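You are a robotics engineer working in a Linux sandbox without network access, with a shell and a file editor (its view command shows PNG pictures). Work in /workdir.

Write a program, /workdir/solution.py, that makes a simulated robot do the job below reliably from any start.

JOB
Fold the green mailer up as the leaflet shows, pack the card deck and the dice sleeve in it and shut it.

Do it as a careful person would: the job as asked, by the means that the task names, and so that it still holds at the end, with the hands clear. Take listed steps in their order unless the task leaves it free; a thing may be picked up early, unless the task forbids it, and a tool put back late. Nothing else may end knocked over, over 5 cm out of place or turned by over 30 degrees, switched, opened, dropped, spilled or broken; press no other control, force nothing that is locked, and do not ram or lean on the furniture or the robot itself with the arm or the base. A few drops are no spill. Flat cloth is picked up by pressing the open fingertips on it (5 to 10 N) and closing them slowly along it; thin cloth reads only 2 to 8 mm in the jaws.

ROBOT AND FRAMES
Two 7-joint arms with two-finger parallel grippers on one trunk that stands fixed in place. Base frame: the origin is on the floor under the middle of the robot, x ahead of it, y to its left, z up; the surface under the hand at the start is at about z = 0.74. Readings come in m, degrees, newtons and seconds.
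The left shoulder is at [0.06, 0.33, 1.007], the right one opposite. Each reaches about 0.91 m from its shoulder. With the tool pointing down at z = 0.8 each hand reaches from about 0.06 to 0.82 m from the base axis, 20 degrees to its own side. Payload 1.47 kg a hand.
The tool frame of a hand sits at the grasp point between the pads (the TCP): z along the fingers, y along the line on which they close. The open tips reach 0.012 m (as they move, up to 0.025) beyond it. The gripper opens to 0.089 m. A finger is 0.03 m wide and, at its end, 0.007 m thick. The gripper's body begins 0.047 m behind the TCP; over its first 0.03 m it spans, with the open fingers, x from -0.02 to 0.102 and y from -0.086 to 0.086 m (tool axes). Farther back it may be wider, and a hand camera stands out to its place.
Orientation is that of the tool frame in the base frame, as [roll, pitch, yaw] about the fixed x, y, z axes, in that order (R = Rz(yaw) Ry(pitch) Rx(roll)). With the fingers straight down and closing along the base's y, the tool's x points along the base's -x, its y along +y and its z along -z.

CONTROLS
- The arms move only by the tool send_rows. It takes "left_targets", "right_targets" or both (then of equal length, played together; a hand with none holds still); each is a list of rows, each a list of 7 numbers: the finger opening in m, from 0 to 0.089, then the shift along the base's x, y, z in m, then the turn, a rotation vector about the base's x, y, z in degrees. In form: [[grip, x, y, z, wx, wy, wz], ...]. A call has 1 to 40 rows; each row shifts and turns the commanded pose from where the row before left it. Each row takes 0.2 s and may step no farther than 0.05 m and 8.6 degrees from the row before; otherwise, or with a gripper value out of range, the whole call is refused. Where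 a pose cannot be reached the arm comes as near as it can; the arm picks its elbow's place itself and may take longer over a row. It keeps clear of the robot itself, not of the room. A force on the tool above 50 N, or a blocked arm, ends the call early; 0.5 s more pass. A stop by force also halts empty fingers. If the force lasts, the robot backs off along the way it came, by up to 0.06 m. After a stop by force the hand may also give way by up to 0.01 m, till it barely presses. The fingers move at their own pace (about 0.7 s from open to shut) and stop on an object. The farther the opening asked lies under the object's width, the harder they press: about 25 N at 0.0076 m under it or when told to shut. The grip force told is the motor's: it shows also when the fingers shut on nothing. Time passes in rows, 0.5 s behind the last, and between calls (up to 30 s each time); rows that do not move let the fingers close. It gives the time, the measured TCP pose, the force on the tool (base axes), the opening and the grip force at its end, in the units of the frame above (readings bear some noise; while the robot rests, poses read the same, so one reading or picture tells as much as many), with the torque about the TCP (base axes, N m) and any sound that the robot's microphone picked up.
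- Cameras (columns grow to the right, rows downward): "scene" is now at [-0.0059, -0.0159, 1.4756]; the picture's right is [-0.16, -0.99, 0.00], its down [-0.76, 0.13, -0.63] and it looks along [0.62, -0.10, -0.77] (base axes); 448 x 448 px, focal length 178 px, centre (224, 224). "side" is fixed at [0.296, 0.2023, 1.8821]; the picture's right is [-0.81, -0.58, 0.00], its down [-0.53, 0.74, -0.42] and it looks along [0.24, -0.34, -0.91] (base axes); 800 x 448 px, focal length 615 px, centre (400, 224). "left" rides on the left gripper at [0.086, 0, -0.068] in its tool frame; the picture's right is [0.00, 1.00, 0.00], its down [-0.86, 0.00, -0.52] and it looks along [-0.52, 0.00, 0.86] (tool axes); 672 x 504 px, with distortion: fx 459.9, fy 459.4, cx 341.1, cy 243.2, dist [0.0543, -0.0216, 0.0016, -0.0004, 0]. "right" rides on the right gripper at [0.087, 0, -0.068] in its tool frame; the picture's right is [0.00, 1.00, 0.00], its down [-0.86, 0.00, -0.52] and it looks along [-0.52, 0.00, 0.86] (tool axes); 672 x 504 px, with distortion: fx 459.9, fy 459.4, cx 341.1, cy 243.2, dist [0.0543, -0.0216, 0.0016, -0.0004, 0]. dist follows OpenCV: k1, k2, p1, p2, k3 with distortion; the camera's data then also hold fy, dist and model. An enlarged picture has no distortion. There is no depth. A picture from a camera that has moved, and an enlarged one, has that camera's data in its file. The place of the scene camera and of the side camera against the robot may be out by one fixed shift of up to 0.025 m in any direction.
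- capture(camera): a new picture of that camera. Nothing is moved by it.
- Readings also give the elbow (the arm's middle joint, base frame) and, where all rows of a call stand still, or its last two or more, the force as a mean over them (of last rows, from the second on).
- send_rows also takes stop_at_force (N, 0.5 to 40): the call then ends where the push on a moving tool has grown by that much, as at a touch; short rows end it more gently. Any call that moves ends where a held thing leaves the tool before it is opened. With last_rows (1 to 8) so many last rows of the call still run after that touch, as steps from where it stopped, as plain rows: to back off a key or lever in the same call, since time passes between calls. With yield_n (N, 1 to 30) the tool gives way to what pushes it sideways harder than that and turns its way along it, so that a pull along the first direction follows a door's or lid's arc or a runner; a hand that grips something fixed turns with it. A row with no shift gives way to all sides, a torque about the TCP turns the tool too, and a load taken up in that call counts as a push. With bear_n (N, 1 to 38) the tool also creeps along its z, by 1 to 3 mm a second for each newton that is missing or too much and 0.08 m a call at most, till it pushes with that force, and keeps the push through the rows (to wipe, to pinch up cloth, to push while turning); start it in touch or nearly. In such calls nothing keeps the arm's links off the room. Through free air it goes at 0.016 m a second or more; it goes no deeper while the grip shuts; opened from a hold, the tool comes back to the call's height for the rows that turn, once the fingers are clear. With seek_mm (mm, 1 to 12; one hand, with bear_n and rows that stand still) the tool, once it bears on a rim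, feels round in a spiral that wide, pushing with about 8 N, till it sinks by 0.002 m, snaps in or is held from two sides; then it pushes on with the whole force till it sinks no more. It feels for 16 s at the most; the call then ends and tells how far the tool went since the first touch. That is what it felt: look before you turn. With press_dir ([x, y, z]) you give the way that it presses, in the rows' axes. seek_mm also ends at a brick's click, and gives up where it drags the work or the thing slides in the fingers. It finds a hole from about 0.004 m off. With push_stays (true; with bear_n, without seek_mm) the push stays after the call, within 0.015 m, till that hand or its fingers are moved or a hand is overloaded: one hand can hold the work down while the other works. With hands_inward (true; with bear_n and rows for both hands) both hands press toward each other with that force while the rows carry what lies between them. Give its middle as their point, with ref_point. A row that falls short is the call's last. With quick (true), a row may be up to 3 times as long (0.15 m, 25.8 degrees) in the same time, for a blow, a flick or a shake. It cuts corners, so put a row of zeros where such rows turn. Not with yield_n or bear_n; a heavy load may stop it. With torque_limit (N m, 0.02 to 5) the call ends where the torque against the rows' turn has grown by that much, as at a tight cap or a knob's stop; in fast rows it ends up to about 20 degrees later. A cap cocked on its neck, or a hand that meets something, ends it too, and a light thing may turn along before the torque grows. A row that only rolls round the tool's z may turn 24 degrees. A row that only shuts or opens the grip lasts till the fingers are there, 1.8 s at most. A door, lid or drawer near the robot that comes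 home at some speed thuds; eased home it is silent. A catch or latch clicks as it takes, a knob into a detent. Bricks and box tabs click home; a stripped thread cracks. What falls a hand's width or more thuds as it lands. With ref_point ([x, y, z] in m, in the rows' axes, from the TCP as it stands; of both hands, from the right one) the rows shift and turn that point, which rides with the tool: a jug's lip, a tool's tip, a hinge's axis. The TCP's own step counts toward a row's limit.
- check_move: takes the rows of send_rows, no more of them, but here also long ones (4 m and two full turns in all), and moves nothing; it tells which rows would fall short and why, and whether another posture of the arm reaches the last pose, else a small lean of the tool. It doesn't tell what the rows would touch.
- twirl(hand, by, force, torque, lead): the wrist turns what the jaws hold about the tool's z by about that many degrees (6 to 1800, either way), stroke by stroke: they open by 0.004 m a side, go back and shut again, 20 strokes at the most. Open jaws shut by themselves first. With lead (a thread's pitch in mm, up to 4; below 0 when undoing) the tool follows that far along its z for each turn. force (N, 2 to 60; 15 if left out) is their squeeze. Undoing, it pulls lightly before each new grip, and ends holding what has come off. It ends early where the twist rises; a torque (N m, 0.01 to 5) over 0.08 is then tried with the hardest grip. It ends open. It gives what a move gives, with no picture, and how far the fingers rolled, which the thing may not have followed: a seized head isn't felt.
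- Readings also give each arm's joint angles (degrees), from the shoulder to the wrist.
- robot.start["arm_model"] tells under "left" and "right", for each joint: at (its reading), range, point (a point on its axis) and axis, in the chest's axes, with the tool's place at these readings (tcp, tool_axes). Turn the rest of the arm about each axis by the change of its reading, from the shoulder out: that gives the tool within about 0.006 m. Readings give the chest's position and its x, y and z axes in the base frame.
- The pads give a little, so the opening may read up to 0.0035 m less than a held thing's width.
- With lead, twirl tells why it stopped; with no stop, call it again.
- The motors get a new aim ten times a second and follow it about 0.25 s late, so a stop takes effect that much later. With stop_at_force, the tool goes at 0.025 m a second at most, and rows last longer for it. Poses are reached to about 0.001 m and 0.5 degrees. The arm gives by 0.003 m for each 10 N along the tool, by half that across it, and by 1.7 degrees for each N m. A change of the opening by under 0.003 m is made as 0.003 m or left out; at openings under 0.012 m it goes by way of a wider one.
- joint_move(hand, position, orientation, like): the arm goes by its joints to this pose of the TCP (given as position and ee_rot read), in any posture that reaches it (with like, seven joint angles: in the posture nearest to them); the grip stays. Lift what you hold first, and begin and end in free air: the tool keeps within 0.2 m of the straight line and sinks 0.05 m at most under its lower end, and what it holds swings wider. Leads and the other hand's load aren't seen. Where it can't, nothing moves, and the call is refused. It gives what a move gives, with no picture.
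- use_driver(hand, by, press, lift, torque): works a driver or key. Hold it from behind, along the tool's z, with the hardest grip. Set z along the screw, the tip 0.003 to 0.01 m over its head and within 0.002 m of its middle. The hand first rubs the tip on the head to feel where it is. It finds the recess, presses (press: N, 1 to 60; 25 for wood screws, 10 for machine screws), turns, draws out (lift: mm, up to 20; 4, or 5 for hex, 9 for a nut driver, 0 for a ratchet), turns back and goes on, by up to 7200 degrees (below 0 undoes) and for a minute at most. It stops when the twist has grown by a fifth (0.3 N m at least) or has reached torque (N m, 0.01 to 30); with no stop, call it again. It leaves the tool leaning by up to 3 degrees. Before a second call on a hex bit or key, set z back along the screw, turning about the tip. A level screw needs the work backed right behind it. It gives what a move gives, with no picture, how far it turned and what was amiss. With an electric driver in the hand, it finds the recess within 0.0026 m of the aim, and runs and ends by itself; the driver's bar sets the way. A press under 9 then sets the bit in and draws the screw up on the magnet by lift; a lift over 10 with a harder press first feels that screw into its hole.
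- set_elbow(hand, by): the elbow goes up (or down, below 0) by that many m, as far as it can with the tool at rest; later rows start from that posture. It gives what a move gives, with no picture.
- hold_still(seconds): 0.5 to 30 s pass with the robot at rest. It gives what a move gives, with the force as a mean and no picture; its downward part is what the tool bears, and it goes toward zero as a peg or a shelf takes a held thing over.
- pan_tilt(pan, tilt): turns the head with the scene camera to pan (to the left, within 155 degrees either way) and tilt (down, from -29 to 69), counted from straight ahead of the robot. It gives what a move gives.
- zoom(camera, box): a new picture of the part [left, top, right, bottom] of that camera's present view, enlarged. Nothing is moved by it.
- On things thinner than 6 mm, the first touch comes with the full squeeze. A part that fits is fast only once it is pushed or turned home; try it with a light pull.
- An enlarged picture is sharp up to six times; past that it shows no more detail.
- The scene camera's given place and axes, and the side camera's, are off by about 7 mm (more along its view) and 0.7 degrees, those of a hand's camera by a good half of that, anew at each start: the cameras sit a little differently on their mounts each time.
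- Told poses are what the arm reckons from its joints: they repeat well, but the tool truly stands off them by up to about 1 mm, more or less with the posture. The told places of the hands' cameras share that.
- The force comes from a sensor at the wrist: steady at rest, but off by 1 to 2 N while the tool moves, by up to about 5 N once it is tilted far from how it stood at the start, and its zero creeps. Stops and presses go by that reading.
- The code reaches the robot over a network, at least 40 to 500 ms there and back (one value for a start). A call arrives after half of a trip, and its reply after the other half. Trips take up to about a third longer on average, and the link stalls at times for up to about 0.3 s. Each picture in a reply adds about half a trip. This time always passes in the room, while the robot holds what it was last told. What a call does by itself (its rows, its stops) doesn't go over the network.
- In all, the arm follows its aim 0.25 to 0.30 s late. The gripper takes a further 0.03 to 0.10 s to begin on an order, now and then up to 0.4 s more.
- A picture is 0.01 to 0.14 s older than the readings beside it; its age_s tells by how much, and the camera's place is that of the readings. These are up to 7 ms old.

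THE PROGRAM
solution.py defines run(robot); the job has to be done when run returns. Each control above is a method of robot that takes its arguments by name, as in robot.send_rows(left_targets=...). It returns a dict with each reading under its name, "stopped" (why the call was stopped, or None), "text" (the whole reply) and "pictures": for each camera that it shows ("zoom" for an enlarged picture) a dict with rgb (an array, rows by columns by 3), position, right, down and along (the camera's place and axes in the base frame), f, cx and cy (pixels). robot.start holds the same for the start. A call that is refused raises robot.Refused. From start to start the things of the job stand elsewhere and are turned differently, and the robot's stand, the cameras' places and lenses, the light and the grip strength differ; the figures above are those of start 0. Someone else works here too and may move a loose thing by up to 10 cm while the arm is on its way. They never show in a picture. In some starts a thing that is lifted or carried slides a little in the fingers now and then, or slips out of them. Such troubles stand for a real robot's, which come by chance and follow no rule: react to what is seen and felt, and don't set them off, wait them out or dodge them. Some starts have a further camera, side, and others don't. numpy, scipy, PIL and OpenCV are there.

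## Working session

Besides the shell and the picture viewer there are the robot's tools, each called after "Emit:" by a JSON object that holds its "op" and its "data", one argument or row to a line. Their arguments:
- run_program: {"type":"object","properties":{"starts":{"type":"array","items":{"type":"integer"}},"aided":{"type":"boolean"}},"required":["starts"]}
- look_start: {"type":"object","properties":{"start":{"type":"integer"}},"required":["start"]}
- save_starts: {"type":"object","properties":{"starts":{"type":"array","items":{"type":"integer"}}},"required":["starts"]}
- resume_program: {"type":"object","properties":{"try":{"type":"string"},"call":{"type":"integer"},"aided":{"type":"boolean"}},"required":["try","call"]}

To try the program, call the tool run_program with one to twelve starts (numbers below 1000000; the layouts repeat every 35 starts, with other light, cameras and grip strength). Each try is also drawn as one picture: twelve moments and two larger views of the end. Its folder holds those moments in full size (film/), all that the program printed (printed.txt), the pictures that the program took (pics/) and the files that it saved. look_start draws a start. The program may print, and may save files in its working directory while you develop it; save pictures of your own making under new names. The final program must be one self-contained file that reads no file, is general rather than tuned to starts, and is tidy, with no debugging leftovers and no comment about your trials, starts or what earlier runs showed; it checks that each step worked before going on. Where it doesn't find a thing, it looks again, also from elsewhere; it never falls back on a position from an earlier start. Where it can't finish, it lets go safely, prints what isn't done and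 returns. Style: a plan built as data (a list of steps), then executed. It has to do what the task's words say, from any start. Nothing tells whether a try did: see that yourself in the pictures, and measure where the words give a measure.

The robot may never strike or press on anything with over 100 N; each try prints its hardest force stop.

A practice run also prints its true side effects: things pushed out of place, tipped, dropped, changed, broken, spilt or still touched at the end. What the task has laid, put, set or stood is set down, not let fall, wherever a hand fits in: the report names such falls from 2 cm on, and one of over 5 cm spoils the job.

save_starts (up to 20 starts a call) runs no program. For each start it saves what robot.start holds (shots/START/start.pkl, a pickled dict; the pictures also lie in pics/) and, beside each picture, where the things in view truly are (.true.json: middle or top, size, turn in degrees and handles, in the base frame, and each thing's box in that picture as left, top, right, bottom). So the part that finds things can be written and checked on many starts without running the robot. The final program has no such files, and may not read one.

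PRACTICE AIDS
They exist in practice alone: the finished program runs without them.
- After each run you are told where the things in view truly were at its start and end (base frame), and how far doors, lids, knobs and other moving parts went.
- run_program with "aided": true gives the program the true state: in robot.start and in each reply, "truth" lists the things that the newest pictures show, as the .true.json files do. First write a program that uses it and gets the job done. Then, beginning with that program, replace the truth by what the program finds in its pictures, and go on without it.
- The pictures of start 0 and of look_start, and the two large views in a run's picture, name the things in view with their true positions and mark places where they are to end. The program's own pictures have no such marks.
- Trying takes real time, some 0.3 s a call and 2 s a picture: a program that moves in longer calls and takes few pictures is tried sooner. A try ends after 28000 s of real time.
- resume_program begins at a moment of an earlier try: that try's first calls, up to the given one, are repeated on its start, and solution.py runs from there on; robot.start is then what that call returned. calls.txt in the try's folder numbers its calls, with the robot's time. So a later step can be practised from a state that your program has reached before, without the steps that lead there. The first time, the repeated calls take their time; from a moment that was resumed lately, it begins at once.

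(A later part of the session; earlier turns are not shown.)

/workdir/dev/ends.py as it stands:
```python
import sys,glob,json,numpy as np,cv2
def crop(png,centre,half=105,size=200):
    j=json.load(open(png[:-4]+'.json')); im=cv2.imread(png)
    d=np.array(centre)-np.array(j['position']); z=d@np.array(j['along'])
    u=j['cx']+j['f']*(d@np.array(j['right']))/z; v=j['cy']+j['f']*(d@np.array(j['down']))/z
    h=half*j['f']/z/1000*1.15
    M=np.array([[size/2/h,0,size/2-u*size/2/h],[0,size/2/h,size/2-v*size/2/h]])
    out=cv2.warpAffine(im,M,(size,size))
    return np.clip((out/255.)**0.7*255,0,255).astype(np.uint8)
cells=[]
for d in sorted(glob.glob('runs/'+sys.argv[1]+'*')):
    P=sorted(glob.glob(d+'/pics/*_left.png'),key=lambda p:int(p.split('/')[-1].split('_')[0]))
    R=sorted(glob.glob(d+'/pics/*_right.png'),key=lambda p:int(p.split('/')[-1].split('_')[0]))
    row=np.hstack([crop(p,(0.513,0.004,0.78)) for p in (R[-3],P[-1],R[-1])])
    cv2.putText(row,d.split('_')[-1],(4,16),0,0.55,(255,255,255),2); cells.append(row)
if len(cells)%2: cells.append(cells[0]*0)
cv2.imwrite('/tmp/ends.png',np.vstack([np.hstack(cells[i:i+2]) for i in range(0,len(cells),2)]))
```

```bash
cd /workdir && cat src/a_geo.py; python3 dev/ends.py 068
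```

```text
"""Fold the green mailer, pack the card deck and the dice sleeve in it and shut it.

The card springs back by about half, so each crease is bent well past its goal. The hand cameras
follow the work by laying a hinged model of the blank on its outline. The steps are listed in plan().

Lengths are in mm and angles in degrees; poses are 4x4 matrices in the base frame.
The mailer's own frame lies in the middle of its floor: u to the right, v towards the lid, z up.
A crease's angle is 0 when it lies flat and 90 in the finished box.
A side (LEFT or RIGHT) names a hand as well as that half of the mailer.
"""
import math
import re

import cv2
import numpy as np
from scipy.optimize import least_squares
from scipy.spatial.transform import Rotation

LEFT, RIGHT = -1, 1
SIDES = (LEFT, RIGHT)
NAME = {LEFT: "left", RIGHT: "right"}
TABLE = 740.0   # height of the table's top
CARD = 1.5      # thickness of the card
CREASING = 45   # seconds for which a wall is held bent over, so that it springs back to upright
TRIES = 6       # how often a step is tried before the job is given up
DOWN, OUTWARD, INWARD, FORWARD = (0, 0, -1), (1, 0, 0), (-1, 0, 0), (0, -1, 0)   # for the mailer's right half


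class Trouble(Exception):
    """A step did not go as planned."""


def require(condition, otherwise):
    if not condition:
        raise Trouble(otherwise)


# ---------------------------------------------------------------- geometry

def sind(a):
    return math.sin(math.radians(a))


def cosd(a):
    return math.cos(math.radians(a))


def lerp(a, b, t):
    return a + (b - a) * t


def wrap(angle, period=360, lowest=None):
    lowest = -period / 2 if lowest is None else lowest
    return (angle - lowest) % period + lowest


def unit(v):
    v = np.asarray(v, float)
    return v / np.linalg.norm(v, axis=-1, keepdims=True)


def pose_of(rotation, place):
    pose = np.eye(4)
    pose[:3, :3], pose[:3, 3] = rotation, place
    return pose


def shift(*by):
    return pose_of(np.eye(3), by)


def turn(axis, angle, through=(0, 0, 0)):
    rotation = cv2.Rodrigues(unit(axis) * math.radians(angle))[0]
    return pose_of(rotation, through - rotation @ through)


def apply(pose, points):
    return np.asarray(points, float) @ pose[:3, :3].T + pose[:3, 3]


def difference(a, b):
    """The shift and the rotation vector that lead from pose a to pose b."""
    return b[:3, 3] - a[:3, 3], Rotation.from_matrix(b[:3, :3] @ a[:3, :3].T).as_rotvec(degrees=True)


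def apart(a, b):
    """Distance and angle between two poses."""
    return tuple(np.linalg.norm(part) for part in difference(a, b))


def between(a, b, t):
    offset, twist = difference(a, b)
    return pose_of(Rotation.from_rotvec(twist * t, degrees=True).as_matrix() @ a[:3, :3], a[:3, 3] + offset * t)


def on_table(x, y, yaw, height=CARD / 2):
    return shift(x, y, TABLE + height) @ turn((0, 0, 1), yaw)


def yaw_of(pose):
    return math.degrees(math.atan2(pose[1, 0], pose[0, 0]))


def facing(side, azimuth):
    """A level direction, given by its azimuth for the left hand."""
    return np.array([cosd(azimuth), -side * sind(azimuth), 0])


def finger_reach(opening):
    """How far the finger tips stand beyond the TCP; they swing on links."""
    return math.sqrt(55 ** 2 - (opening / 2 - 9) ** 2) - 30.6


def tool(at, along, camera, opening=0, across=0, back=0, side=RIGHT):
    """The tool pose with the finger tips at `at`, pointing `along`, the hand camera towards `camera`.

    `across` and `back` pick another point of the jaws to lie there. The arguments are meant
    for the right side; with side=LEFT the pose is mirrored in the plane of the first axis.
    """
    flip = np.array([side, 1, 1])
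    z = unit(flip * along)
    x = unit(flip * camera - z * (flip * camera @ z))
    axes = np.column_stack([x, np.cross(z, x), z])
    return pose_of(axes, flip * at - axes @ (0, side * across, finger_reach(opening) - back))


# ---------------------------------------------------------------- the things

def blank_panels():
    """name -> (parent, point on the crease, direction away from it, outline in the flat blank)."""
    def whole(half):
        return half + [(-u, v) for u, v in half[::-1]]

    panels = {
        "floor": (None, None, None, whole([(91, -53.8), (91, 53.8)])),
        "front": ("floor", (0, -53.8), (0, -1), whole([(88.7, -53.8), (88.7, -115.5), (11, -115.5), (6, -106.5)])),
        "back": ("floor", (0, 53.8), (0, 1), whole([(88.7, 53.8), (88.7, 115.6)])),
        "lid": ("back", (0, 115.6), (0, 1), whole([(82.7, 115.6), (82.7, 220.3)])),
        "tuck": ("lid", (0, 220.3), (0, 1), whole([(78.5, 220.3), (78.5, 257), (75.5, 267), (67.5, 275), (57, 278)])),
    }
    ear = [(88.7, 56), (135, 56), (138.3, 60), (138.3, 98.5), (113, 112.7), (88.7, 114.2)]
    wing = [(82.7, 118.5), (94, 120.6), (108, 128.5), (122, 142), (136.6, 163), (136.6, 197), (82.7, 216.5)]
    for s in SIDES:
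        for name, parent, outline in (
            ("front ear", "front", [(u, -v) for u, v in ear]),
            ("back ear", "back", ear),
            ("outer", "floor", [(91, -54.4), (153.6, -54.4), (153.6, 54.4), (91, 54.4)]),
            ("ridge", ("outer", s), [(153.6, -51.3), (158.1, -51.3), (158.1, 51.3), (153.6, 51.3)]),
            ("inner", ("ridge", s), [(158.1, -51.1), (218.6, -48.4), (218.6, 48.4), (158.1, 51.1)]),
            ("wing", "lid", wing),
        ):
            panels[name, s] = (parent, (s * outline[0][0], 0), (s, 0), [(s * u, v) for u, v in outline])
    return panels


PANELS = blank_panels()


def rim_points(corners, spacing):
    """Points along a flat outline, the same a step further along it, and a step outside it."""
    ends = np.roll(corners, -1, 0)
    sense = np.sign(np.cross(corners, ends)[:, 2].sum())
    points = []
    for a, b in zip(corners, ends):
        count, ahead = int(np.linalg.norm(b - a) / spacing), unit(b - a)
        for k in range(count):
            here = lerp(a, b, (k + 0.5) / count)
            points.append((here, here + ahead, here + sense * np.cross(ahead, (0, 0, 1))))
    return np.array(points).reshape(-1, 3, 3).transpose(1, 0, 2)


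class Mailer:
    """Where the mailer is and how far each of its creases is folded."""
    name, thickness = "mailer", CARD
    faces = {name: np.array([(u, v, 0.0) for u, v in panel[3]]) for name, panel in PANELS.items()}
    rims = {name: rim_points(corners, 6) for name, corners in faces.items()}
    edge = (("green",), ("wood",), ("greenness",))   # colours inside and outside the outline, and what falls across it

    def __init__(self, pose=None, angles=()):
        self.pose, self.locked = pose, set()
        self.angle = {**dict.fromkeys(PANELS, 0.0), **dict(angles)}

    def curled(self, side):
        """Whether a side flap has been rolled and has sprung back."""
        return side not in self.locked and self.angle["inner", side] > 45

    def clues(self):
        """What tells the thing from afar: points in its own frame, the colours due there, and the most they count."""
        flat = Mailer(np.eye(4), self.angle)
        inner = [apply(flat.frame(name), lerp(corners.mean(0), corners, 0.8)) for name, corners in self.faces.items()]
        return [(np.vstack(inner), {"green": 1, "wood": -1}, 1)]

    def frame(self, panel):
        """The pose that takes a panel's points from the flat blank to where they are."""
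        parent, crease, away, _ = PANELS[panel]
        if parent is None:
            return self.pose
        return self.frame(parent) @ turn((away[1], -away[0], 0), self.angle[panel], (*crease, 0))


class Item:
    """A block to be packed, seen by its top; the jaws close across its width, which lies along its own y."""
    thickness = 0

    def __init__(self, name, colour, border, length, width, height):
        self.name, self.colour, self.width, self.height = name, colour, width, height
        self.pose, self.angle, self.seen, self.way_back = on_table(0, 0, 0, 0), {}, False, []
        top = np.array([(1, 1, 1), (-1, 1, 1), (-1, -1, 1), (1, -1, 1)]) * (length / 2, width / 2, height)
        self.faces, self.rims = {"top": top}, {"top": rim_points(top, 4)}
        self.edge = ((border,), ("wood", "green", "purple", "pale"), ("blueness",))

    def clues(self):
        """As for the mailer: its colours on its top, and table or card all round it."""
        top = self.faces["top"]
        inner = np.vstack([lerp(top.mean(0), top, share) for share in (0, 0.3, 0.55, 0.75, 0.9)])
        beside = np.vstack([lerp(top, np.roll(top, -1, 0), share) + gap * unit(top - np.roll(top, 1, 0))
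                            for share in (0.2, 0.5, 0.8) for gap in (5, 12)])
        return [(inner, {"wood": -0.5, "green": -0.5, "purple": -1.5, "red": -1.5, "pale": 0.7, self.colour: 1.5}, 2),
                (inner, {self.colour: 4}, 1),
                (beside, {"wood": 1, "green": 1}, 1)]

    def frame(self, _):
        return self.pose
```

View /tmp/ends.png

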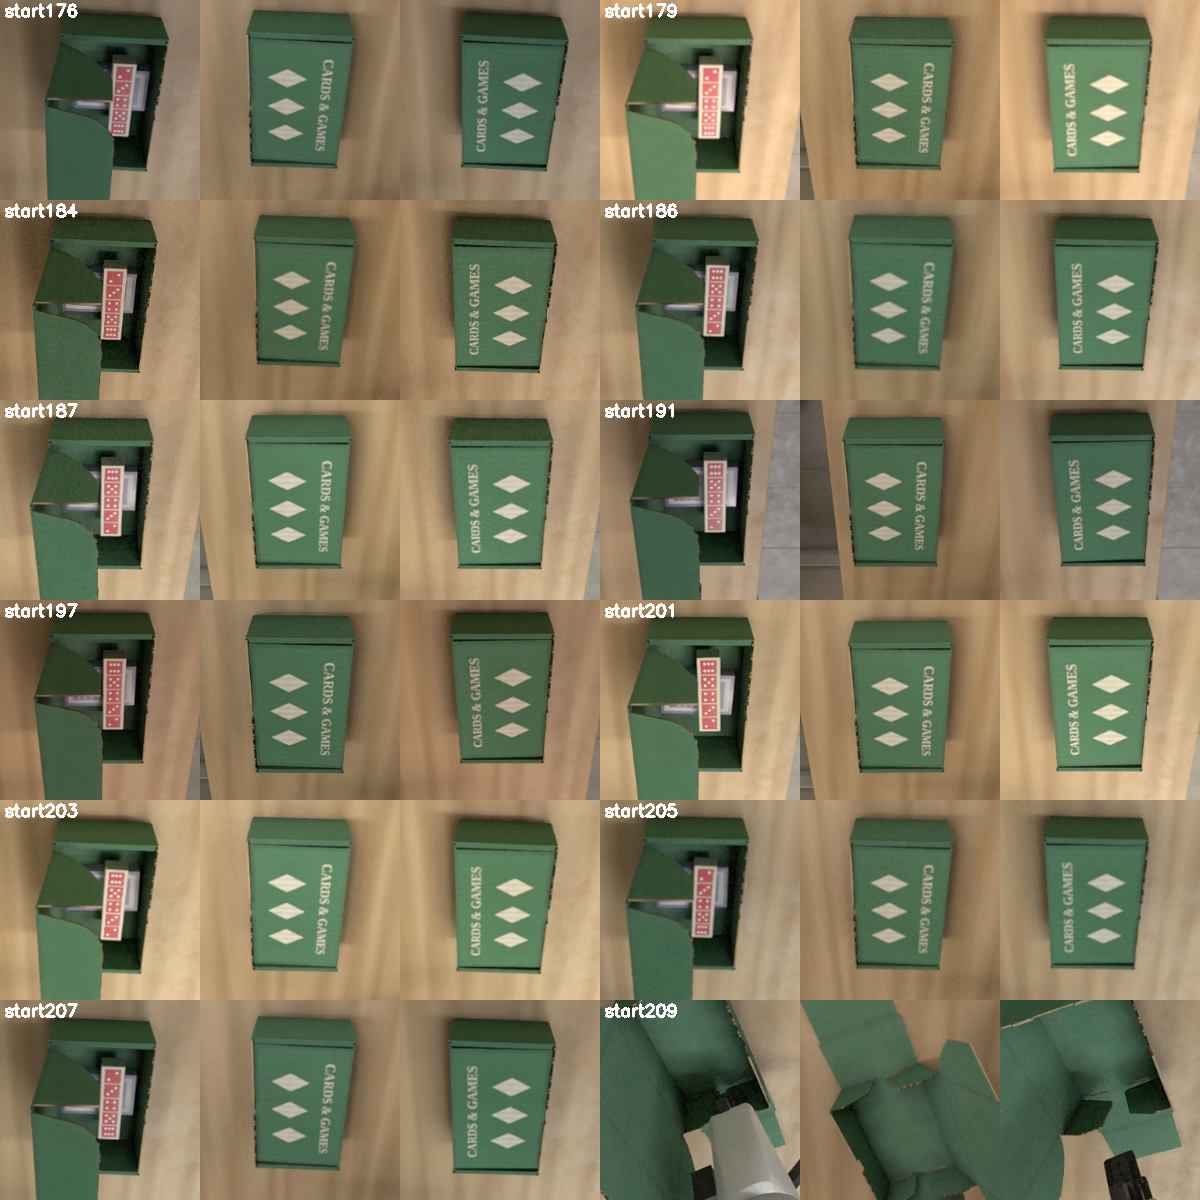

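```bash
cd /workdir && cat src/c_eyes.py; cat dev/mk.sh dev/mres.py dev/last.sh dev/dbg.py
```

```text
# ---------------------------------------------------------------- the eyes

def balanced(warm, yellow, lit):
    """A picture's two hues without its colour cast, which the table tells: it is the warmest large surface."""
    table = lit & (abs(warm - 0.25) < 0.38) & (abs(yellow - 0.45) < 0.33)
    if table.mean() < 0.03:
        return warm, yellow
    table &= warm + yellow >= np.percentile((warm + yellow)[table], 88)
    for _ in range(2):
        table = lit & (abs(warm - np.median(warm[table])) < 0.14) & (abs(yellow - np.median(yellow[table])) < 0.14)
    return warm - np.median(warm[table]) + 0.26, yellow - np.median(yellow[table]) + 0.42


class View:
    """A picture without distortion, its camera, and what colour each of its pixels has."""

    def __init__(self, camera, picture, mounts):
        self.camera, self.mounts = camera, mounts
        self.told = pose_of(np.column_stack([picture[axis] for axis in ("right", "down", "along")]),
                            1000 * np.array(picture["position"]))
        self.lens = np.array([(picture["f"], 0, picture["cx"] - 0.5),
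                              (0, picture.get("fy", picture["f"]), picture["cy"] - 0.5), (0, 0, 1)])
        rgb = picture["rgb"].astype(np.float32)
        if picture.get("dist") is not None:
            rgb = cv2.undistort(rgb, self.lens, np.array(picture["dist"], float))
        rgb = cv2.GaussianBlur(rgb, (0, 0), 0.7)
        r, g, b = np.log(rgb + 4).transpose(2, 0, 1)
        warm, yellow = balanced(r - g, g - b, lit=g > 3.5)
        masks = {"green": (warm < -0.12) & (yellow > 0.08),
                 "wood": (warm > 0.1) & (warm < 0.6) & (yellow > 0.26),
                 "purple": (yellow < -0.04) & (abs(warm) < 0.3) & (b > 3),
                 "red": (warm > 0.32) & (yellow < 0.26) & (warm > yellow + 0.15) & (r > 3.5)}
        masks["pale"] = ~np.any(list(masks.values()), 0) & (g > np.median(g) - 0.2)
        self.maps = {name: mask.astype(np.float32) for name, mask in masks.items()}
        self.maps.update(greenness=rgb[..., 1] - rgb[..., 0], blueness=rgb[..., 2].copy(), shade=g.copy(), warmth=warm)

    def pose(self):
        """Where the camera truly stood, as far as its mount is known."""
        return self.told @ self.mounts.get(self.camera, np.eye(4))

    def project(self, points):
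        """The pixels at which points of the base frame show."""
        pose = self.pose()
        rays = (points - pose[:3, 3]) @ (pose[:3, :3] @ self.lens.T)
        return rays[..., :2] / np.maximum(rays[..., 2:], 1)

    def sample(self, name, pixels):
        """The values of a map, or of a named one, at a table of pixels; 0 outside the picture."""
        image = self.maps[name] if isinstance(name, str) else name
        return cv2.remap(image, pixels.astype(np.float32), None, cv2.INTER_LINEAR)

    def profiles(self, name, pixels, normals, reach):
        """A map's values across edges, a row for each, in steps of half a pixel."""
        return self.sample(name, pixels[:, None] + normals[:, None] * np.arange(-reach, reach + 0.1, 0.5)[:, None])


def rims(thing, view, faces=None):
    """Points on the edges of a thing's faces: their pixels and outward directions in the view."""
    pixels, normals = [], []
    for face in faces or thing.faces:
        frame = thing.frame(face)
        lift = np.sign((view.pose()[:3, 3] - frame[:3, 3]) @ frame[:3, 2]) * thing.thickness / 2
        here, ahead, outside = view.project(apply(frame, thing.rims[face] + (0, 0, lift)))
        across = unit((ahead - here) @ [(0, 1), (-1, 0)] + 1e-9)
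        pixels.append(here)
        normals.append(across * np.sign(np.sum(across * (outside - here), 1, keepdims=True)))
    return np.vstack(pixels), np.vstack(normals)


def match_outline(thing, view, reach):
    """Looks for a thing's outline up to `reach` pixels from where it should be.

    Gives the rim points that were found, their normals, their places along these, and
    how many points could have been found.
    """
    pixels, normals = rims(thing, view)
    cover = np.zeros_like(view.maps["wood"])
    for face, corners in thing.faces.items():
        cv2.fillPoly(cover, [np.int32(view.project(apply(thing.frame(face), corners)).round())], 1.0)
    inward = view.profiles(np.ones_like(cover), pixels, normals, 4).min(1) > 0.9
    free = inward & (view.profiles(cover, pixels, normals, 4)[:, -3:].max(1) < 0.1)
    inside, outside, signal = (sum(view.profiles(name, pixels, normals, reach + 3) for name in names)
                               for names in thing.edge)
    fall = signal[:, 5:-7] - signal[:, 7:-5]
    fall = fall * (inside[:, :-12] > 0.5) * (outside[:, 12:] > 0.5)
    nearest = fall * np.exp(-np.linspace(-1, 1, fall.shape[1]) ** 2 / 2)
    peak, rows = nearest.argmax(1), np.arange(len(fall))
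    found = free & (fall[rows, peak] > 3) & (peak > 0) & (peak < fall.shape[1] - 1)
    near = np.clip(peak[:, None] + np.arange(-3, 4), 0, fall.shape[1] - 1)
    weight = np.maximum(fall[rows[:, None], near] - fall[rows, peak, None] / 2, 1e-6)
    offset = (weight * near).sum(1) / weight.sum(1) / 2 - reach
    clear = free & (np.maximum(inside, outside)[:, [0, -1]].min(1) > 0.5)
    return found, normals[found], (np.sum(pixels * normals, 1) + offset)[found], np.sum(clear | found)


def agreement(thing, view):
    """The share of a thing's outline that shows where it should."""
    found, _, _, clear = match_outline(thing, view, 4)
    return (found.sum() + 1) / (clear + 1)


def fit(thing, views, creases=(), learn=False):
    """Lays a thing's model on its outline in the views, by moving it over the table and bending
    the given creases, and tells how well it then fits. Mounts that are not known yet give way too."""
    pose, angles, mounts = thing.pose, dict(thing.angle), views[0].mounts
    cameras = sorted({view.camera for view in views} - set(mounts))
    spread = np.array([30, 30, 15] + [4] * len(creases) + [4, 4, 4, 0.4, 0.4, 0.4] * len(cameras))

    def misfit(scaled):
        values = scaled * spread
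        thing.pose = pose @ shift(*values[:2], 0) @ turn((0, 0, 1), values[2])
        thing.angle.update({crease: angles[crease] + bend for crease, bend in zip(creases, values[3:])})
        for camera, mount in zip(cameras, values[3 + len(creases):].reshape(-1, 6)):
            mounts[camera] = pose_of(Rotation.from_rotvec(mount[3:], degrees=True).as_matrix(), mount[:3])
        return np.concatenate([np.sum(rims(thing, view)[0][found] * normals, 1) - places
                               for view, (found, normals, places, _) in zip(views, matches)] + [scaled])

    scaled = np.zeros(len(spread))
    for reach in (20, 12, 7, 4, 4):
        matches = [match_outline(thing, view, reach) for view in views]
        scaled = least_squares(misfit, scaled, loss="cauchy", f_scale=reach / 5, max_nfev=6).x
        misses = misfit(scaled)[:-len(scaled)]
    for camera in () if learn else cameras:
        del mounts[camera]
    return np.sum(abs(misses) < 2.5) / max(sum(match[3] for match in matches), 25)


def search(thing, views, xs, ys, yaws):
    """The likeliest of the given places for a thing by the colours in the views, each with its score."""
    height = thing.pose[2, 3] - TABLE
    places = np.array([(x, y, 0) for x in xs for y in ys])[:, None]
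    scores = np.zeros((len(yaws), len(places)))
    for view in views:
        for points, colours, most in thing.clues():
            suits = cv2.blur(sum(weight * view.maps[name] for name, weight in colours.items()), (3, 3))
            for row, yaw in zip(scores, yaws):
                pixels = view.project(places + apply(on_table(0, 0, yaw, height), points))
                row += np.minimum(view.sample(suits, pixels).mean(1), most)
    best = scores.max(1)
    peaks = np.flatnonzero((best >= np.roll(best, 1)) & (best >= np.roll(best, -1)))
    return [(on_table(*places[scores[k].argmax(), 0, :2], yaws[k], height), best[k] / len(views))
            for k in sorted(peaks, key=lambda k: -best[k])[:6]]


def gauge(mailer, views, crease):
    """Sets a crease to the angle at which the edges of its panels show best in the views."""
    panels = [panel for panel in PANELS if crease in (panel, PANELS[panel][0])]
    most = {"front": 94, "back": 94, "lid": 60, ("outer", LEFT): 90, ("outer", RIGHT): 90}.get(crease, 126)
    choices = [{crease: angle} for angle in range(-12, most + 1, 2)]
    if crease[0] == "outer" and crease[1] not in mailer.locked:
        panels.append(("inner", crease[1]))
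        choices = [{crease: angle, panels[-1]: curl} for angle in range(0, 90, 5) for curl in range(0, 130, 10)]

    def contrast(angles):
        mailer.angle.update(angles)
        total = 0
        for view in views:
            pixels, normals = rims(mailer, view, panels)
            steps = [np.ptp(view.profiles(name, pixels, normals, 1.5), axis=1) for name in ("shade", "warmth")]
            total += np.minimum(sum(steps), 0.6).mean() - view.profiles("wood", pixels, normals, 4)[:, 0].mean()
        return total

    mailer.angle.update(max(choices, key=contrast))


def gauge_lid(mailer, views):
    """Sets a lid that is nearly shut to the angle at which two views show its print in the same place."""
    grid = np.array([[(u, v, -CARD / 2) for u in range(-75, 76, 2)] for v in range(122, 214, 2)])

    def likeness(angle):
        points = apply(Mailer(mailer.pose, {**mailer.angle, "lid": angle}).frame("lid"), grid)
        return np.corrcoef([view.sample("shade", view.project(points)).ravel() for view in views])[0, 1]

    angle = max(range(50, 98), key=likeness)
    if likeness(angle) > 0.7:
        mailer.angle["lid"] = angle
    else:
        gauge(mailer, views, "lid")


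def locate_mailer(mailer, views, area, creases=()):
    """Finds the mailer where it is thought to be, or else within the area; gauges the given creases."""
    pose, angles = mailer.pose, mailer.angle
    flat = angles["back"] <= 20
    fits = [(0.68, pose, angles)]   # the least quality that counts, and what is kept if none reaches it

    def best():
        return max(fits, key=lambda found: found[0])

    def fit_from(guess):
        mailer.pose, mailer.angle = guess, dict(angles)
        if creases:
            fit(mailer, views)
        for _ in range(5):
            for crease in creases:
                if crease == "lid" and len(views) > 1:
                    gauge_lid(mailer, views)
                else:
                    gauge(mailer, views, crease)
            walls = ("front", "back") if len(views) > 1 else ("back",)
            loose = [crease for crease in walls if mailer.angle[crease] > 20]
            if "back" in loose and mailer.angle["lid"] < 50:
                loose.append("lid")
            loose += [(panel, s) for s in SIDES if mailer.curled(s) for panel in ("outer", "inner")]
            before, quality = mailer.pose, fit(mailer, views, loose)
            if max(apart(before, mailer.pose)) < 3:
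                break
        fits.append((quality, mailer.pose, mailer.angle))
        _, mailer.pose, mailer.angle = best()
        return quality > (0.85 if flat else 0.68)

    if not fit_from(pose):
        yaws = yaw_of(pose) + (np.arange(-180, 180, 6) if flat else np.arange(-80, 81, 5))
        any(fit_from(guess) for guess, _ in search(mailer, views, *area, yaws))
    if flat:   # the flat blank looks much the same end for end
        fit_from(mailer.pose @ turn((0, 0, 1), 180))
    return best() is not fits[0]


def locate_item(item, views, area, close=True):
    """Finds an item within the area by its colours and, from close by, exactly by its outline."""
    before = item.pose
    for item.pose, score in search(item, views, *area, np.arange(0, 180, 6))[:3]:
        if (fit(item, views) if close else 0.5) > max(0.4, 2.45 - score):
            return True
    item.pose = before
    return False


def around(pose, radius, step):
    """An area to search: the x and the y of its places."""
    return [centre + np.arange(-radius, radius + 1, step) for centre in pose[:2, 3]]


def table_edge(views):
    """How far ahead the table's front edge lies; None if it does not show."""
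    xs = np.arange(180, 520.0)
    grid = np.array([[(x, y, TABLE) for x in xs] for y in range(-500, 500, 5)])
    votes = np.zeros(len(xs))
    for view in views:
        pixels = view.project(grid)
        wood = view.sample("wood", pixels)
        floor = view.sample(1 - view.maps["wood"] - view.maps["green"], pixels)
        beyond, before = (cv2.blur(part, (24, 1), anchor=(anchor, 0)) for part, anchor in ((wood, 0), (floor, 23)))
        votes += np.sum((beyond * before) ** 4, 0)
    return xs[votes.argmax()] if votes.max() > 8 else None


class Eyes:
    """Takes views, corrected by what is known of how the cameras sit on their mounts."""

    def __init__(self, robot):
        self.robot, self.mounts = robot, {}

    def view(self, camera):
        return View(camera, self.robot.capture(camera=camera)["pictures"][camera], self.mounts)
#!/bin/bash
# mk.sh = clean program; mk.sh d [extra files] = with the debug shim
cd /workdir; cat src/?_*.py > solution.py
if [ "$1" = d ]; then shift; cat dev/s17.py dev/dbg.py "$@" >> solution.py; fi
"mres.py RUN:STEP_CALL:END[:code] ... = debug build that resumes at whichever of these states matches the robot's time"
import sys,glob,base64,subprocess
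out=['_ALL=[]']
for a in sys.argv[1:]:
    run,sc,end,*code=a.split(':',3); st,call=sc.split('_'); d=glob.glob(f'/workdir/runs/{run}')[0]
    t=[float(l.split()[1]) for l in open(d+'/calls.txt') if l.split()[:1]==[call]][0]
    out.append(f"_ALL.append(({t},{int(st)},{end},{(code or [''])[0]!r},_p.loads(_64.b64decode({base64.b64encode(open(f'{d}/state{int(st):02d}_{call}.pkl','rb').read())!r}))))")
out.append('''
_co0=carry_out; _AG=[]
def carry_out(job,*a,again):
    again=again or bool(_AG); _AG.clear(); return _co0(job,*a,again=again)
def again(): _AG.append(1)
_run1=run
def run(robot):
    global _RES,_END
    t,st,_END,code,state=min(_ALL,key=lambda a:abs(a[0]-robot.start['time_s'])); _RES=(st,state)
    exec(code,{**globals(),'S':state,'G':globals()}); _run1(robot)
''')
open('/tmp/res.py','w').write('\n'.join(out)); subprocess.run(['/workdir/dev/mk.sh','d','/tmp/res.py']+[x for x in glob.glob('/tmp/extra.py')])
#!/bin/bash
# last.sh [run glob, default last] [keep regex] [tail]: log with call numbers
python3 - "$@" <<'PY'
import sys,glob,re
a=sys.argv[1:]+['','','200'][len(sys.argv)-1:]
for d in (sorted(glob.glob('/workdir/runs/'+a[0]+'*')) if a[0] else sorted(glob.glob('/workdir/runs/*'))[-1:]):
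    C=[(int(l.split()[0]),float(l.split()[1])) for l in open(d+'/calls.txt') if l[0].isdigit() and 'capture' not in l and 'zoom' not in l]
    out=[]
    for l in open(d+'/log.txt'):
        m=re.search(r' t=([\d.]+)',l)
        if m and C: l=l.replace(m[0],' #%d'%min(C,key=lambda c:abs(c[1]-float(m[1])))[0],1)
        if re.search(a[1],l): out.append(re.sub(' +',' ',l).replace('[ ','[').rstrip()[:220])
    print('==',d[14:]); print('\n'.join(out[-int(a[2]):])); p=open(d+'/printed.txt').read()[-300:].strip()
    if p: print(p)
PY

# ======== debug shim ========
import sys as _s, builtins as _b, pickle as _p
_log=open('log.txt','w'); _J=[]; _D=[]; _N=[0]
def print(*a): _b.print(*a,file=_log,flush=True)
_TR={'front wall':'front','back wall':'back','lid':'lid','tuck flap':'tuck'}
for _x in SIDES: _TR.update({NAME[_x]+' '+k:(v,_x) for k,v in{'front ear':'front ear','back ear':'back ear','outer wall':'outer','wall top':'ridge','inner wall':'inner','lid wing':'wing'}.items()})
def _k(p): return p[:2] if isinstance(p,str) else (p[0][0]+('e' if 'ear' in p[0] else '')+'LR'[p[1]>0])
def _where():
    f=_s._getframe(2); o=[]
    while f and f.f_code.co_name not in('run','attempt','carry_out'):
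        n=f.f_code.co_name
        if n not in('go','trace','play','sweep','jaws','_play','back_off'): o.append(f'{n}:{f.f_lineno}')
        f=f.f_back
    return '<'.join(x if i==len(o)-1 or i==0 and len(o)>2 else x.split(':')[0] for i,x in enumerate(o))
_T={}; _A={}; _IN={}
def _take(r):
    for t in r.get('truth',[]):
        o=_T.get(t['name'])
        if o and t['name'] in('card deck','dice sleeve') and not any(getattr(v,'name',0)==t['name'] for v in _J[0].holds.values()) and np.linalg.norm(np.subtract(o['centre'],t['centre']))>.008:
            it=_J[0].deck if t['name'][0]=='c' else _J[0].dice
            if np.linalg.norm(it.pose[:2,3]/1000-t['centre'][:2])>.012 and abs(t['centre'][1])>.1 or t.get('tilt',0)>20: print('  MOVED',t['name'],o['centre'],t['centre'],t['yaw'],t.get('tilt'))
        _T[t['name']]=t
        if 'now' in t: _A[_TR[t['name'][13:]]]=t['now']
def _truth(r):
    o=''
    for t in r.get('truth',[]):
        if t['name']=='green mailer' and _J[0].mailer.pose is not None:
            P=_J[0].mailer.pose; d=np.array(t['centre'])*1000-P[:3,3]; o+=f" dbox={d[0]:.0f},{d[1]:.0f},{d[2]:.0f},{wrap(t['yaw']-yaw_of(P)):.0f}"
    tb=_T.get('green mailer')
    for t in r.get('truth',[]):
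        if tb and t['name'] in('card deck','dice sleeve') and not any(getattr(v,'name',0)==t['name'] for v in _J[0].holds.values()):
            q=np.r_[apply(np.linalg.inv(on_table(*np.array(tb['centre'][:2])*1000,tb['yaw'])),np.array(t['centre'])*1000),wrap(t['yaw']-tb['yaw'],180),t.get('tilt',0)]
            if np.hypot(*q[:2])<80 and np.abs(q-_IN.get(t['name'],0)).max()>2.5: _IN[t['name']]=q; o+=f" IN{t['name'][:4]}="+','.join(f'{x:.0f}' for x in q)
    for s,it in _J[0].holds.items():
        if isinstance(it,Item):
            for t in r.get('truth',[]):
                if t['name']==it.name: o+=' held='+','.join(f'{x:.0f}' for x in apply(np.linalg.inv(_J[0].arms.pose(s)),np.array(t['centre'])*1000))+f" tilt={t.get('tilt')}"
    return o+' '+' '.join(f"{_k(_TR[t['name'][13:]])}={t['now']:.0f}" for t in r.get('truth',[]) if 'now' in t and min(abs(t['now']),abs(t['now']-90))>2.5)
_play0=Arms.play
def _play(self,frames,**k):
    try: _play0(self,frames,**k)
    finally:
        r=self.reply; _take(r); o=f"{_where()} t={r['time_s']:.1f}"
        for s in frames[0]:
            if self.aim[s][2,3]>1000: continue
            _q=self.reading(s,'joint angles'); _l=np.degrees(self.kinematics[s].limits); _m=np.minimum(_q-_l[:,0],_l[:,1]-_q)
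            if (_m.min()<8 or _q[5]<0) and not hasattr(type(self.robot),'fake'): o+=f' !!J{_m.argmin()+1}:'+','.join(f'{x:.0f}' for x in _q)
            e=(self.pose(s)-frames[-1][s][0])[:3,3]; o+=f" |{NAME[s][0]} e={','.join(f'{x:.0f}' for x in e)} F={','.join(f'{x:.0f}' for x in self.reading(s,'force'))} g={self.opening(s):.1f}"
        odd=[str(v)[:160] for k_,v in r.items() if 'reach' in k_ or k_=='stopped' and v]+[l[:60] for l in r['text'].splitlines() if 'heard' in l]
        if '|' in o or odd: print(o.replace('-0,','0,').replace('-0 ','0 ')+_truth(r),*(['!!']+odd if odd else []))
Arms.play=_play
_post0=Kinematics.posture
def _post(self,poses):
    q,m=_post0(self,poses)
    if m<8 and len(poses)>1: print('  !! margin',round(m),np.round(q).astype(int).tolist(),_where())
    return q,m
Kinematics.posture=_post
_init0=Job.__init__
def _init(self,robot):
    _J.append(self)
    if 'arm_model' not in robot.start: robot.start.update(_S17)
    _init0(self,robot)
Job.__init__=_init
_view0=Eyes.view
def _view(self,camera,*a):
    r=self.robot.capture(camera=camera); _take(r); j=_J[0]
    _D.append(dict(where=_where(),cam=camera,t=j.arms.reply['time_s'],truth=r.get('truth'),known=dict(_A),mounts=dict(self.mounts),things={k:v for k,v in _T.items() if 'now' not in v},pose=j.mailer.pose,angle=dict(j.mailer.angle),holds={s:str(v) for s,v in j.holds.items()},
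        pic={k:v for k,v in r['pictures'][camera].items() if k!='rgb'},jpg=cv2.imencode('.png',r['pictures'][camera]['rgb'])[1]))
    if not hasattr(type(self.robot),'fake'): _p.dump(_D[-1],open(f'view{len(_D):03d}.pkl','wb'))
    return View(camera,r['pictures'][camera],self.mounts)
Eyes.view=_view
def _terr(th,name,per=360):
    t=_T.get(name)
    if not t: return np.round([*th.pose[:2,3],yaw_of(th.pose)]).tolist()
    return 'err='+','.join(f'{x:.1f}' for x in (*(th.pose[:2,3]-np.array(t['centre'][:2])*1000),wrap(yaw_of(th.pose)-t['yaw']-90*(name=='card deck'),per)))
_Q=[0]; _fit0=fit
def fit(*a,**k): _Q[0]=_fit0(*a,**k); return _Q[0]
_look0=Job.look
def _look(self,*c):
    if hasattr(type(self.eyes.robot),'fake'):
        [self.view_from(s,self.lookout(s)) for s in self.free_hands()]; self.eyes.robot.fake(self); return []
    n=len(_D); r=_look0(self,*c); m=self.mailer
    if len(_D)>n: print('  look',_where().split('<')[-1],f'v{len(_D)} q={_Q[0]:.2f}',_terr(m,'green mailer'),' '.join(f'{_k(k)}={m.angle[k]:.0f}/{_A.get(k,0):.0f}' for k in dict.fromkeys(('front','back','lid')+tuple(c)) if abs(m.angle[k])>3 or k in c),f'edge={self.edge}'*int(m.angle['front']<20))
    return r
Job.look=_look
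_li0=locate_item; _se0=search; _S=[0]
def search(*a): r=_se0(*a); _S[0]=r[0][1]; return r
def locate_item(item,*a,**k):
    _Q[0]=0; r=_li0(item,*a,**k); print('  item',item.name[:4],_where().split('<')[0],f'v{len(_D)} {r} s={_S[0]:.2f} q={_Q[0]:.2f}',_terr(item,item.name,180) if r else ''); return r
_ag0=agreement
def agreement(*a):
    r=_ag0(*a)
    if r<.85: print('  agree',_where(),f'v{len(_D)} {r:.2f}')
    return r
def _fake(r):
    global survey,calibrate,locate_item,agreement,table_edge,in_tray,View
    def survey(job):
        job.edge=r.edge; [job.stand_by(s) for s in SIDES]; job.mailer.pose=on_table(*r.box)
        for it,p in zip((job.deck,job.dice),r.items): it.pose=on_table(*p,0); it.seen=True
    locate_item=agreement=lambda *a,**k:1; table_edge=lambda v:None; View=lambda *a:None; globals()['fit']=lambda *a,**k:1; n=[0]
    def in_tray(job,item):
        job.look(); n[0]+=1
        if n[0] in(1,3): return False
        item.pose=shift(0,31*(n[0] in(4,6)),0)@berth(job,item)[0]; return True
# ---- step dumps / resume
import base64 as _64
_RES=None; _END=99
class _Count:
    def __init__(s,r): s._r=r; s.start=r.start; s.Refused=r.Refused
    def __getattr__(s,n):
        f=getattr(s._r,n)
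        def g(**k): _N[0]+=1; return f(**k)
        return g
def _state(job):
    return dict(job={k:v for k,v in job.__dict__.items() if k not in('arms','eyes','mailer','deck','dice','holds','sight','sighted')},holds=dict(job.holds),things={k:dict(pose=getattr(job,k).pose,angle=dict(getattr(job,k).angle),seen=getattr(getattr(job,k),'seen',0),locked=set(job.mailer.locked)) for k in('mailer','deck','dice')},
        aim=job.arms.aim,grip=job.arms.grip,eyes={k:v for k,v in job.eyes.__dict__.items() if k!='robot'},A=_A,T=_T,call=_N[0],start={k:job.arms.robot.start[k] for k in('arm_model','chest axes','chest position')})
_plan0=plan
def plan(job):
    steps=_plan0(job); first=0
    if _RES:
        first,st=_RES; job.__dict__.update(st['job']); job.holds=st['holds']; job.eyes.__dict__.update(st['eyes']); _A.update(st['A']); _T.update(st['T']); _N[0]=st['call']
        for k,v in st['things'].items(): getattr(job,k).__dict__.update(v)
        if 'locked' in st['job']: job.mailer.locked=st['job']['locked']
        if st['aim']: job.arms.aim=st['aim']
        job.arms.grip=st['grip']
    def wrapped(i,f):
        def attempt(job,*a):
            print(f'STEP {i} {f.__name__} call={_N[0]}')
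            if not hasattr(type(job.arms.robot),'fake') and not any(isinstance(v,Item) for v in job.holds.values()): _p.dump(_state(job),open(f'state{i:02d}_{_N[0]}.pkl','wb'))
            return f(job,*a)
        return attempt
    return [(s[0],wrapped(i,s[1]),*s[2:]) for i,s in enumerate(steps)][first:_END]
_run0=run
def run(robot):
    if hasattr(type(robot),'fake'): _fake(robot)
    if _RES: robot.start.update(_RES[1]['start'])
    _run0(robot if hasattr(type(robot),'fake') else _Count(robot))
```

```bash
cd /workdir; sed -n '1,3p' runs/068_start205/calls.txt; awk '$1>=360 && $1<=400' runs/068_start205/calls.txt | cut -c1-200; cat runs/068_start205/printed.txt; ls runs/068_start205
```

```text
1 1.3 s pan_tilt
2 6.7 s joint_move
3 8.8 s joint_move
360 785.3 s send_rows
361 786.9 s send_rows
362 788.2 s send_rows
363 790.7 s send_rows
364 792.2 s send_rows
365 793.5 s send_rows
366 794.8 s send_rows
367 796.1 s send_rows
368 797.5 s send_rows
369 799.0 s send_rows
370 800.3 s send_rows
371 801.6 s send_rows
372 802.9 s send_rows
373 804.2 s send_rows
374 805.4 s send_rows
375 806.5 s send_rows
376 807.6 s send_rows
377 808.6 s send_rows
378 809.8 s send_rows
379 811.1 s send_rows
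380 812.2 s send_rows
381 813.7 s send_rows
382 815.0 s send_rows
383 816.7 s send_rows
384 821.8 s joint_move
385 823.4 s send_rows
386 826.6 s joint_move
387 827.9 s joint_move
388 829.9 s send_rows
389 830.0 s capture
390 832.2 s joint_move
391 834.9 s send_rows
392 835.1 s capture
393 837.9 s send_rows
394 843.4 s joint_move
395 844.9 s send_rows
396 845.1 s capture
397 846.3 s send_rows
398 848.0 s send_rows
399 849.5 s send_rows
400 851.0 s send_rows
Could not roll in the left side wall: stopped in row 2 (left hand): the force on the tool passed its limit at 50 N (the readings are from after the stop); the commanded pose is now the measured one
Could not pack the card deck: the card deck slipped out
The mailer is folded, packed and shut.
calls.txt
film
film.png
pics
printed.txt
solution.py
```

```bash
cd /workdir && cat /tmp/wg.py; cat dev/dry.py; cat /tmp/dryv.py
```

```text
from solution import *
import pickle
st=pickle.load(open('/workdir/shots/17/start.pkl','rb'))
class R: start=st
arms=Arms(R); K=arms.kinematics[RIGHT]
def margin(x,y,yaw,back,uv,along,cam,app):
    def grip(b,above):
        m=Mailer(on_table(x,y,yaw),{'back':b}); return m.frame(('wing',RIGHT))@tool(np.r_[uv,0]+above,along,cam)
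    g=grip(back,np.array(app)); return round(K.posture([arms.aloft(RIGHT,g),g,grip(back,0),grip(91,0),grip(91,0)@shift(0,0,-70)])[1])
for uv,along,cam,app in(((105,175),(-1,-.5,0),(0,1,0),(0,70,0)),((105,175),(-1,-.5,0),(0,1,0),(45,22,0)),((110,170),(-1,-.2,0),(0,1,0),(45,9,0)),((110,165),(-1,0,0),(0,1,0),(45,0,0)),((110,180),(-1,-1,0),(0,1,0),(30,30,0))):
    print(uv,along,app)
    for x,y,yaw in((510,-70,-68),(530,-70,-62),(490,-70,-68),(470,-70,-68),(510,-70,-80),(490,-90,-80)): print('   ',(x,y,yaw),[margin(x,y,yaw,b,uv,along,cam,app) for b in(60,66,77)])
"dry run of solution.py (debug build): kinematics + clearance. usage: dry.py edge bx,by,yaw deckx,y,yaw dicex,y,yaw"
import sys,pickle,numpy as np,os,cv2,re
os.chdir('/tmp'); sys.path[:0]=['/workdir','/workdir/dev']
import solution as S, geo
from scipy.spatial import cKDTree
S.print=lambda *a: print(*a) if '!!' in str(a) or 'not ' in str(a).lower() else None
st=pickle.load(open('/workdir/shots/17/start.pkl','rb')); a=sys.argv[1:]+['330','474,-71,-90','562,214,132','578,-350,0'][len(sys.argv)-1:]
EDGE=float(a[0]); PAN=os.environ.get('PAN')
class Fake:
    Refused=ZeroDivisionError; edge=EDGE; box=eval(a[1]); items=[eval(a[2]),eval(a[3])]
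    def __init__(s):
        s.start=st; s.r=dict(st); s.k={h:S.Kinematics(st,h) for h in S.SIDES}; s.q={h:np.radians(st[S.NAME[h]+'_joint angles']) for h in s.k}; s.bad={}; s.g={h:89 for h in s.k}
        s.T={h:s.k[h].forward(s.q[h][None])[0][0] for h in s.k}; s.W={}; s.r['text']='click click'; s.r['pictures']={c:dict(rgb=np.zeros((2,2,3),np.uint8)) for c in('left','right','scene')}; s.drags=0
    def fake(s,job):
        pass
    def set(s,h,T,it):
        q,_=s.k[h].solve(T,s.q[h][None],it); F,P,_=s.k[h].forward(q); q=q[0]; e=np.linalg.norm((F[0]-T)[:3,3]); s.q[h]=q; n=S.NAME[h]; c=n[0]
        s.r[n+'_position']=list(T[:3,3]/1000); s.r[n+'_ee_rot']=list(S.Rotation.from_matrix(T[:3,:3]).as_euler('xyz',degrees=True)); s.T[h]=T; s.r[n+'_force']=[0,0,12]
        Q=np.degrees(q); m=np.minimum(Q-np.degrees(s.k[h].limits[:,0]),np.degrees(s.k[h].limits[:,1])-Q)
        if e>2: s.note(c+':IKERR',-e)
        if m.min()<5: s.note(f'{c}:J{m.argmin()+1}lim',m.min())
        if Q[3]<32: s.note(c+':J4straight',Q[3])
        p,lab=geo.samples(s.g[h]); w=S.apply(T,p); P=P[0]; arm=np.vstack([np.linspace(P[3],P[4],8),np.linspace(P[4],P[6],3)]); s.W[h]=(w,lab,arm)
        t=np.hypot(np.maximum(EDGE-w[:,0],0),np.maximum(w[:,2]-740,0)); t=np.where(t==0,-np.minimum(w[:,0]-EDGE,740-w[:,2]),t); t[np.char.startswith(lab,'pad')]+=12; t[np.char.startswith(lab,'bak')]+=8
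        if t.min()<4: s.note(f'{c}:{lab[t.argmin()]}/table',t.min())
        t=np.where((w[:,2]<970)&(abs(w[:,1])<330),EDGE+455+(w[:,2]-740)*.3-w[:,0],1e3)
        if t.min()<10: s.note(f'{c}:{lab[t.argmin()]}/leaflet',t.min())
        d=np.hypot(arm[:,0],arm[:,1]).min()-95
        if d<10: s.note(c+':arm/trunk',d)
        m=S._J[0].mailer
        if PAN and m.pose is not None and w[:,2].min()<1000 and 'glide' not in s.at:
            for pn,V in m.faces.items():
                poly=V[:,:2]; q=S.apply(np.linalg.inv(m.frame(pn)),w); lo=poly.min(0)-6; hi=poly.max(0)+6; k=(abs(q[:,2])<6)&(q[:,0]>lo[0])&(q[:,0]<hi[0])&(q[:,1]>lo[1])&(q[:,1]<hi[1])
                if not k.any(): continue
                d=geo.polydist(q[k],poly)
                for part in set(lab[k][d<2.4]):
                    if part[:3] not in('pad','bak'): s.note(f'{c}:{part[:3]}/{S._k(pn)}',d[lab[k]==part].min())
        if len(s.W)==2:
            A,B=s.W[-1],s.W[1]
            if np.linalg.norm((s.T[-1]-s.T[1])[:3,3])<450:
                d,i=cKDTree(A[0][::3]).query(B[0][::3],distance_upper_bound=30)
                if d.min()<20: s.note(f"hands:{A[1][::3][i[d.argmin()]]}/{B[1][::3][d.argmin()]}",d.min())
            d=np.linalg.norm(A[2][:,None]-B[2],axis=-1).min()-110
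            if d<15: s.note('arms',d)
    def note(s,k,v): s.bad[k]=min(v,s.bad.get(k,1e9))
    def flush(s):
        if s.bad: print(s.at,' '.join(f'{k}={v:.0f}' for k,v in s.bad.items()))
        s.bad={}; return dict(s.r)
    def joint_move(s,hand,position,orientation,like=None):
        h=-1 if hand=='left' else 1; s.q[h]=np.radians(like); s.at=S._where()
        s.set(h,S.pose_of(S.Rotation.from_euler('xyz',orientation,degrees=True).as_matrix(),np.array(position)*1000),10); return s.flush()
    def send_rows(s,**k):
        s.at=S._where(); R={h:k[S.NAME[h]+'_targets'] for h in s.k if S.NAME[h]+'_targets' in k}
        for i in range(len(next(iter(R.values())))):
            for h in R:
                r=R[h][i]; T=s.T[h]; s.g[h]=r[0]*1000; assert 0<=r[0]<=.089 and np.linalg.norm(r[1:4])<=.05 and np.linalg.norm(r[4:])<=8.6
                if any(r[1:]): s.set(h,S.pose_of(S.Rotation.from_rotvec(r[4:],degrees=True).as_matrix()@T[:3,:3],T[:3,3]+np.array(r[1:4])*1000),5)
                g=s.g[h]; s.r[S.NAME[h]+'_opening']=(g+10 if g in(49,16) else g if g>5 else 6.5 if re.search('squeeze_wing|pinch.*<seat_tabs',s.at) or 'hold_side' in s.at and S._J[0].mailer.locked else 2)/1000
        return s.flush()
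    def __getattr__(s,n): return lambda **k: dict(s.r)
S.run(Fake())
"dry run of solution.py (debug build): kinematics + clearance. usage: dry.py edge bx,by,yaw deckx,y,yaw dicex,y,yaw"
import sys,pickle,numpy as np,os,cv2,re
os.chdir('/tmp'); sys.path[:0]=['/workdir','/workdir/dev']
import solution as S, geo
from scipy.spatial import cKDTree
S.print=print
st=pickle.load(open('/workdir/shots/17/start.pkl','rb')); a=sys.argv[1:]+['330','474,-71,-90','562,214,132','578,-350,0'][len(sys.argv)-1:]
EDGE=float(a[0]); PAN=os.environ.get('PAN')
class Fake:
    Refused=ZeroDivisionError; edge=EDGE; box=eval(a[1]); items=[eval(a[2]),eval(a[3])]
    def __init__(s):
        s.start=st; s.r=dict(st); s.k={h:S.Kinematics(st,h) for h in S.SIDES}; s.q={h:np.radians(st[S.NAME[h]+'_joint angles']) for h in s.k}; s.bad={}; s.g={h:89 for h in s.k}
        s.T={h:s.k[h].forward(s.q[h][None])[0][0] for h in s.k}; s.W={}; s.r['text']='click click'; s.r['pictures']={c:dict(rgb=np.zeros((2,2,3),np.uint8)) for c in('left','right','scene')}; s.drags=0
    def fake(s,job):
        pass
    def set(s,h,T,it):
        q,_=s.k[h].solve(T,s.q[h][None],it); F,P,_=s.k[h].forward(q); q=q[0]; e=np.linalg.norm((F[0]-T)[:3,3]); s.q[h]=q; n=S.NAME[h]; c=n[0]
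        s.r[n+'_position']=list(T[:3,3]/1000); s.r[n+'_ee_rot']=list(S.Rotation.from_matrix(T[:3,:3]).as_euler('xyz',degrees=True)); s.T[h]=T; s.r[n+'_force']=[0,0,12]
        Q=np.degrees(q); m=np.minimum(Q-np.degrees(s.k[h].limits[:,0]),np.degrees(s.k[h].limits[:,1])-Q)
        if e>2: s.note(c+':IKERR',-e)
        if m.min()<5: s.note(f'{c}:J{m.argmin()+1}lim',m.min())
        if Q[3]<32: s.note(c+':J4straight',Q[3])
        p,lab=geo.samples(s.g[h]); w=S.apply(T,p); P=P[0]; arm=np.vstack([np.linspace(P[3],P[4],8),np.linspace(P[4],P[6],3)]); s.W[h]=(w,lab,arm)
        t=np.hypot(np.maximum(EDGE-w[:,0],0),np.maximum(w[:,2]-740,0)); t=np.where(t==0,-np.minimum(w[:,0]-EDGE,740-w[:,2]),t); t[np.char.startswith(lab,'pad')]+=12; t[np.char.startswith(lab,'bak')]+=8
        if t.min()<4: s.note(f'{c}:{lab[t.argmin()]}/table',t.min())
        t=np.where((w[:,2]<970)&(abs(w[:,1])<330),EDGE+455+(w[:,2]-740)*.3-w[:,0],1e3)
        if t.min()<10: s.note(f'{c}:{lab[t.argmin()]}/leaflet',t.min())
        d=np.hypot(arm[:,0],arm[:,1]).min()-95
        if d<10: s.note(c+':arm/trunk',d)
        m=S._J[0].mailer
        if PAN and m.pose is not None and w[:,2].min()<1000 and 'glide' not in s.at:
            for pn,V in m.faces.items():
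                poly=V[:,:2]; q=S.apply(np.linalg.inv(m.frame(pn)),w); lo=poly.min(0)-6; hi=poly.max(0)+6; k=(abs(q[:,2])<6)&(q[:,0]>lo[0])&(q[:,0]<hi[0])&(q[:,1]>lo[1])&(q[:,1]<hi[1])
                if not k.any(): continue
                d=geo.polydist(q[k],poly)
                for part in set(lab[k][d<2.4]):
                    if part[:3] not in('pad','bak'): s.note(f'{c}:{part[:3]}/{S._k(pn)}',d[lab[k]==part].min())
        if len(s.W)==2:
            A,B=s.W[-1],s.W[1]
            if np.linalg.norm((s.T[-1]-s.T[1])[:3,3])<450:
                d,i=cKDTree(A[0][::3]).query(B[0][::3],distance_upper_bound=30)
                if d.min()<20: s.note(f"hands:{A[1][::3][i[d.argmin()]]}/{B[1][::3][d.argmin()]}",d.min())
            d=np.linalg.norm(A[2][:,None]-B[2],axis=-1).min()-110
            if d<15: s.note('arms',d)
    def note(s,k,v): s.bad[k]=min(v,s.bad.get(k,1e9))
    def flush(s):
        if s.bad: print(s.at,' '.join(f'{k}={v:.0f}' for k,v in s.bad.items()))
        s.bad={}; return dict(s.r)
    def joint_move(s,hand,position,orientation,like=None):
        h=-1 if hand=='left' else 1; s.q[h]=np.radians(like); s.at=S._where()
        s.set(h,S.pose_of(S.Rotation.from_euler('xyz',orientation,degrees=True).as_matrix(),np.array(position)*1000),10); return s.flush()
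    def send_rows(s,**k):
        s.at=S._where(); R={h:k[S.NAME[h]+'_targets'] for h in s.k if S.NAME[h]+'_targets' in k}
        for i in range(len(next(iter(R.values())))):
            for h in R:
                r=R[h][i]; T=s.T[h]; s.g[h]=r[0]*1000; assert 0<=r[0]<=.089 and np.linalg.norm(r[1:4])<=.05 and np.linalg.norm(r[4:])<=8.6
                if any(r[1:]): s.set(h,S.pose_of(S.Rotation.from_rotvec(r[4:],degrees=True).as_matrix()@T[:3,:3],T[:3,3]+np.array(r[1:4])*1000),5)
                g=s.g[h]; s.r[S.NAME[h]+'_opening']=(g+10 if g in(49,16) else g if g>5 else 6.5 if re.search('squeeze_wing|pinch.*<seat_tabs',s.at) or 'hold_side' in s.at and S._J[0].mailer.locked else 2)/1000
        return s.flush()
    def __getattr__(s,n): return lambda **k: dict(s.r)
S.run(Fake())
```

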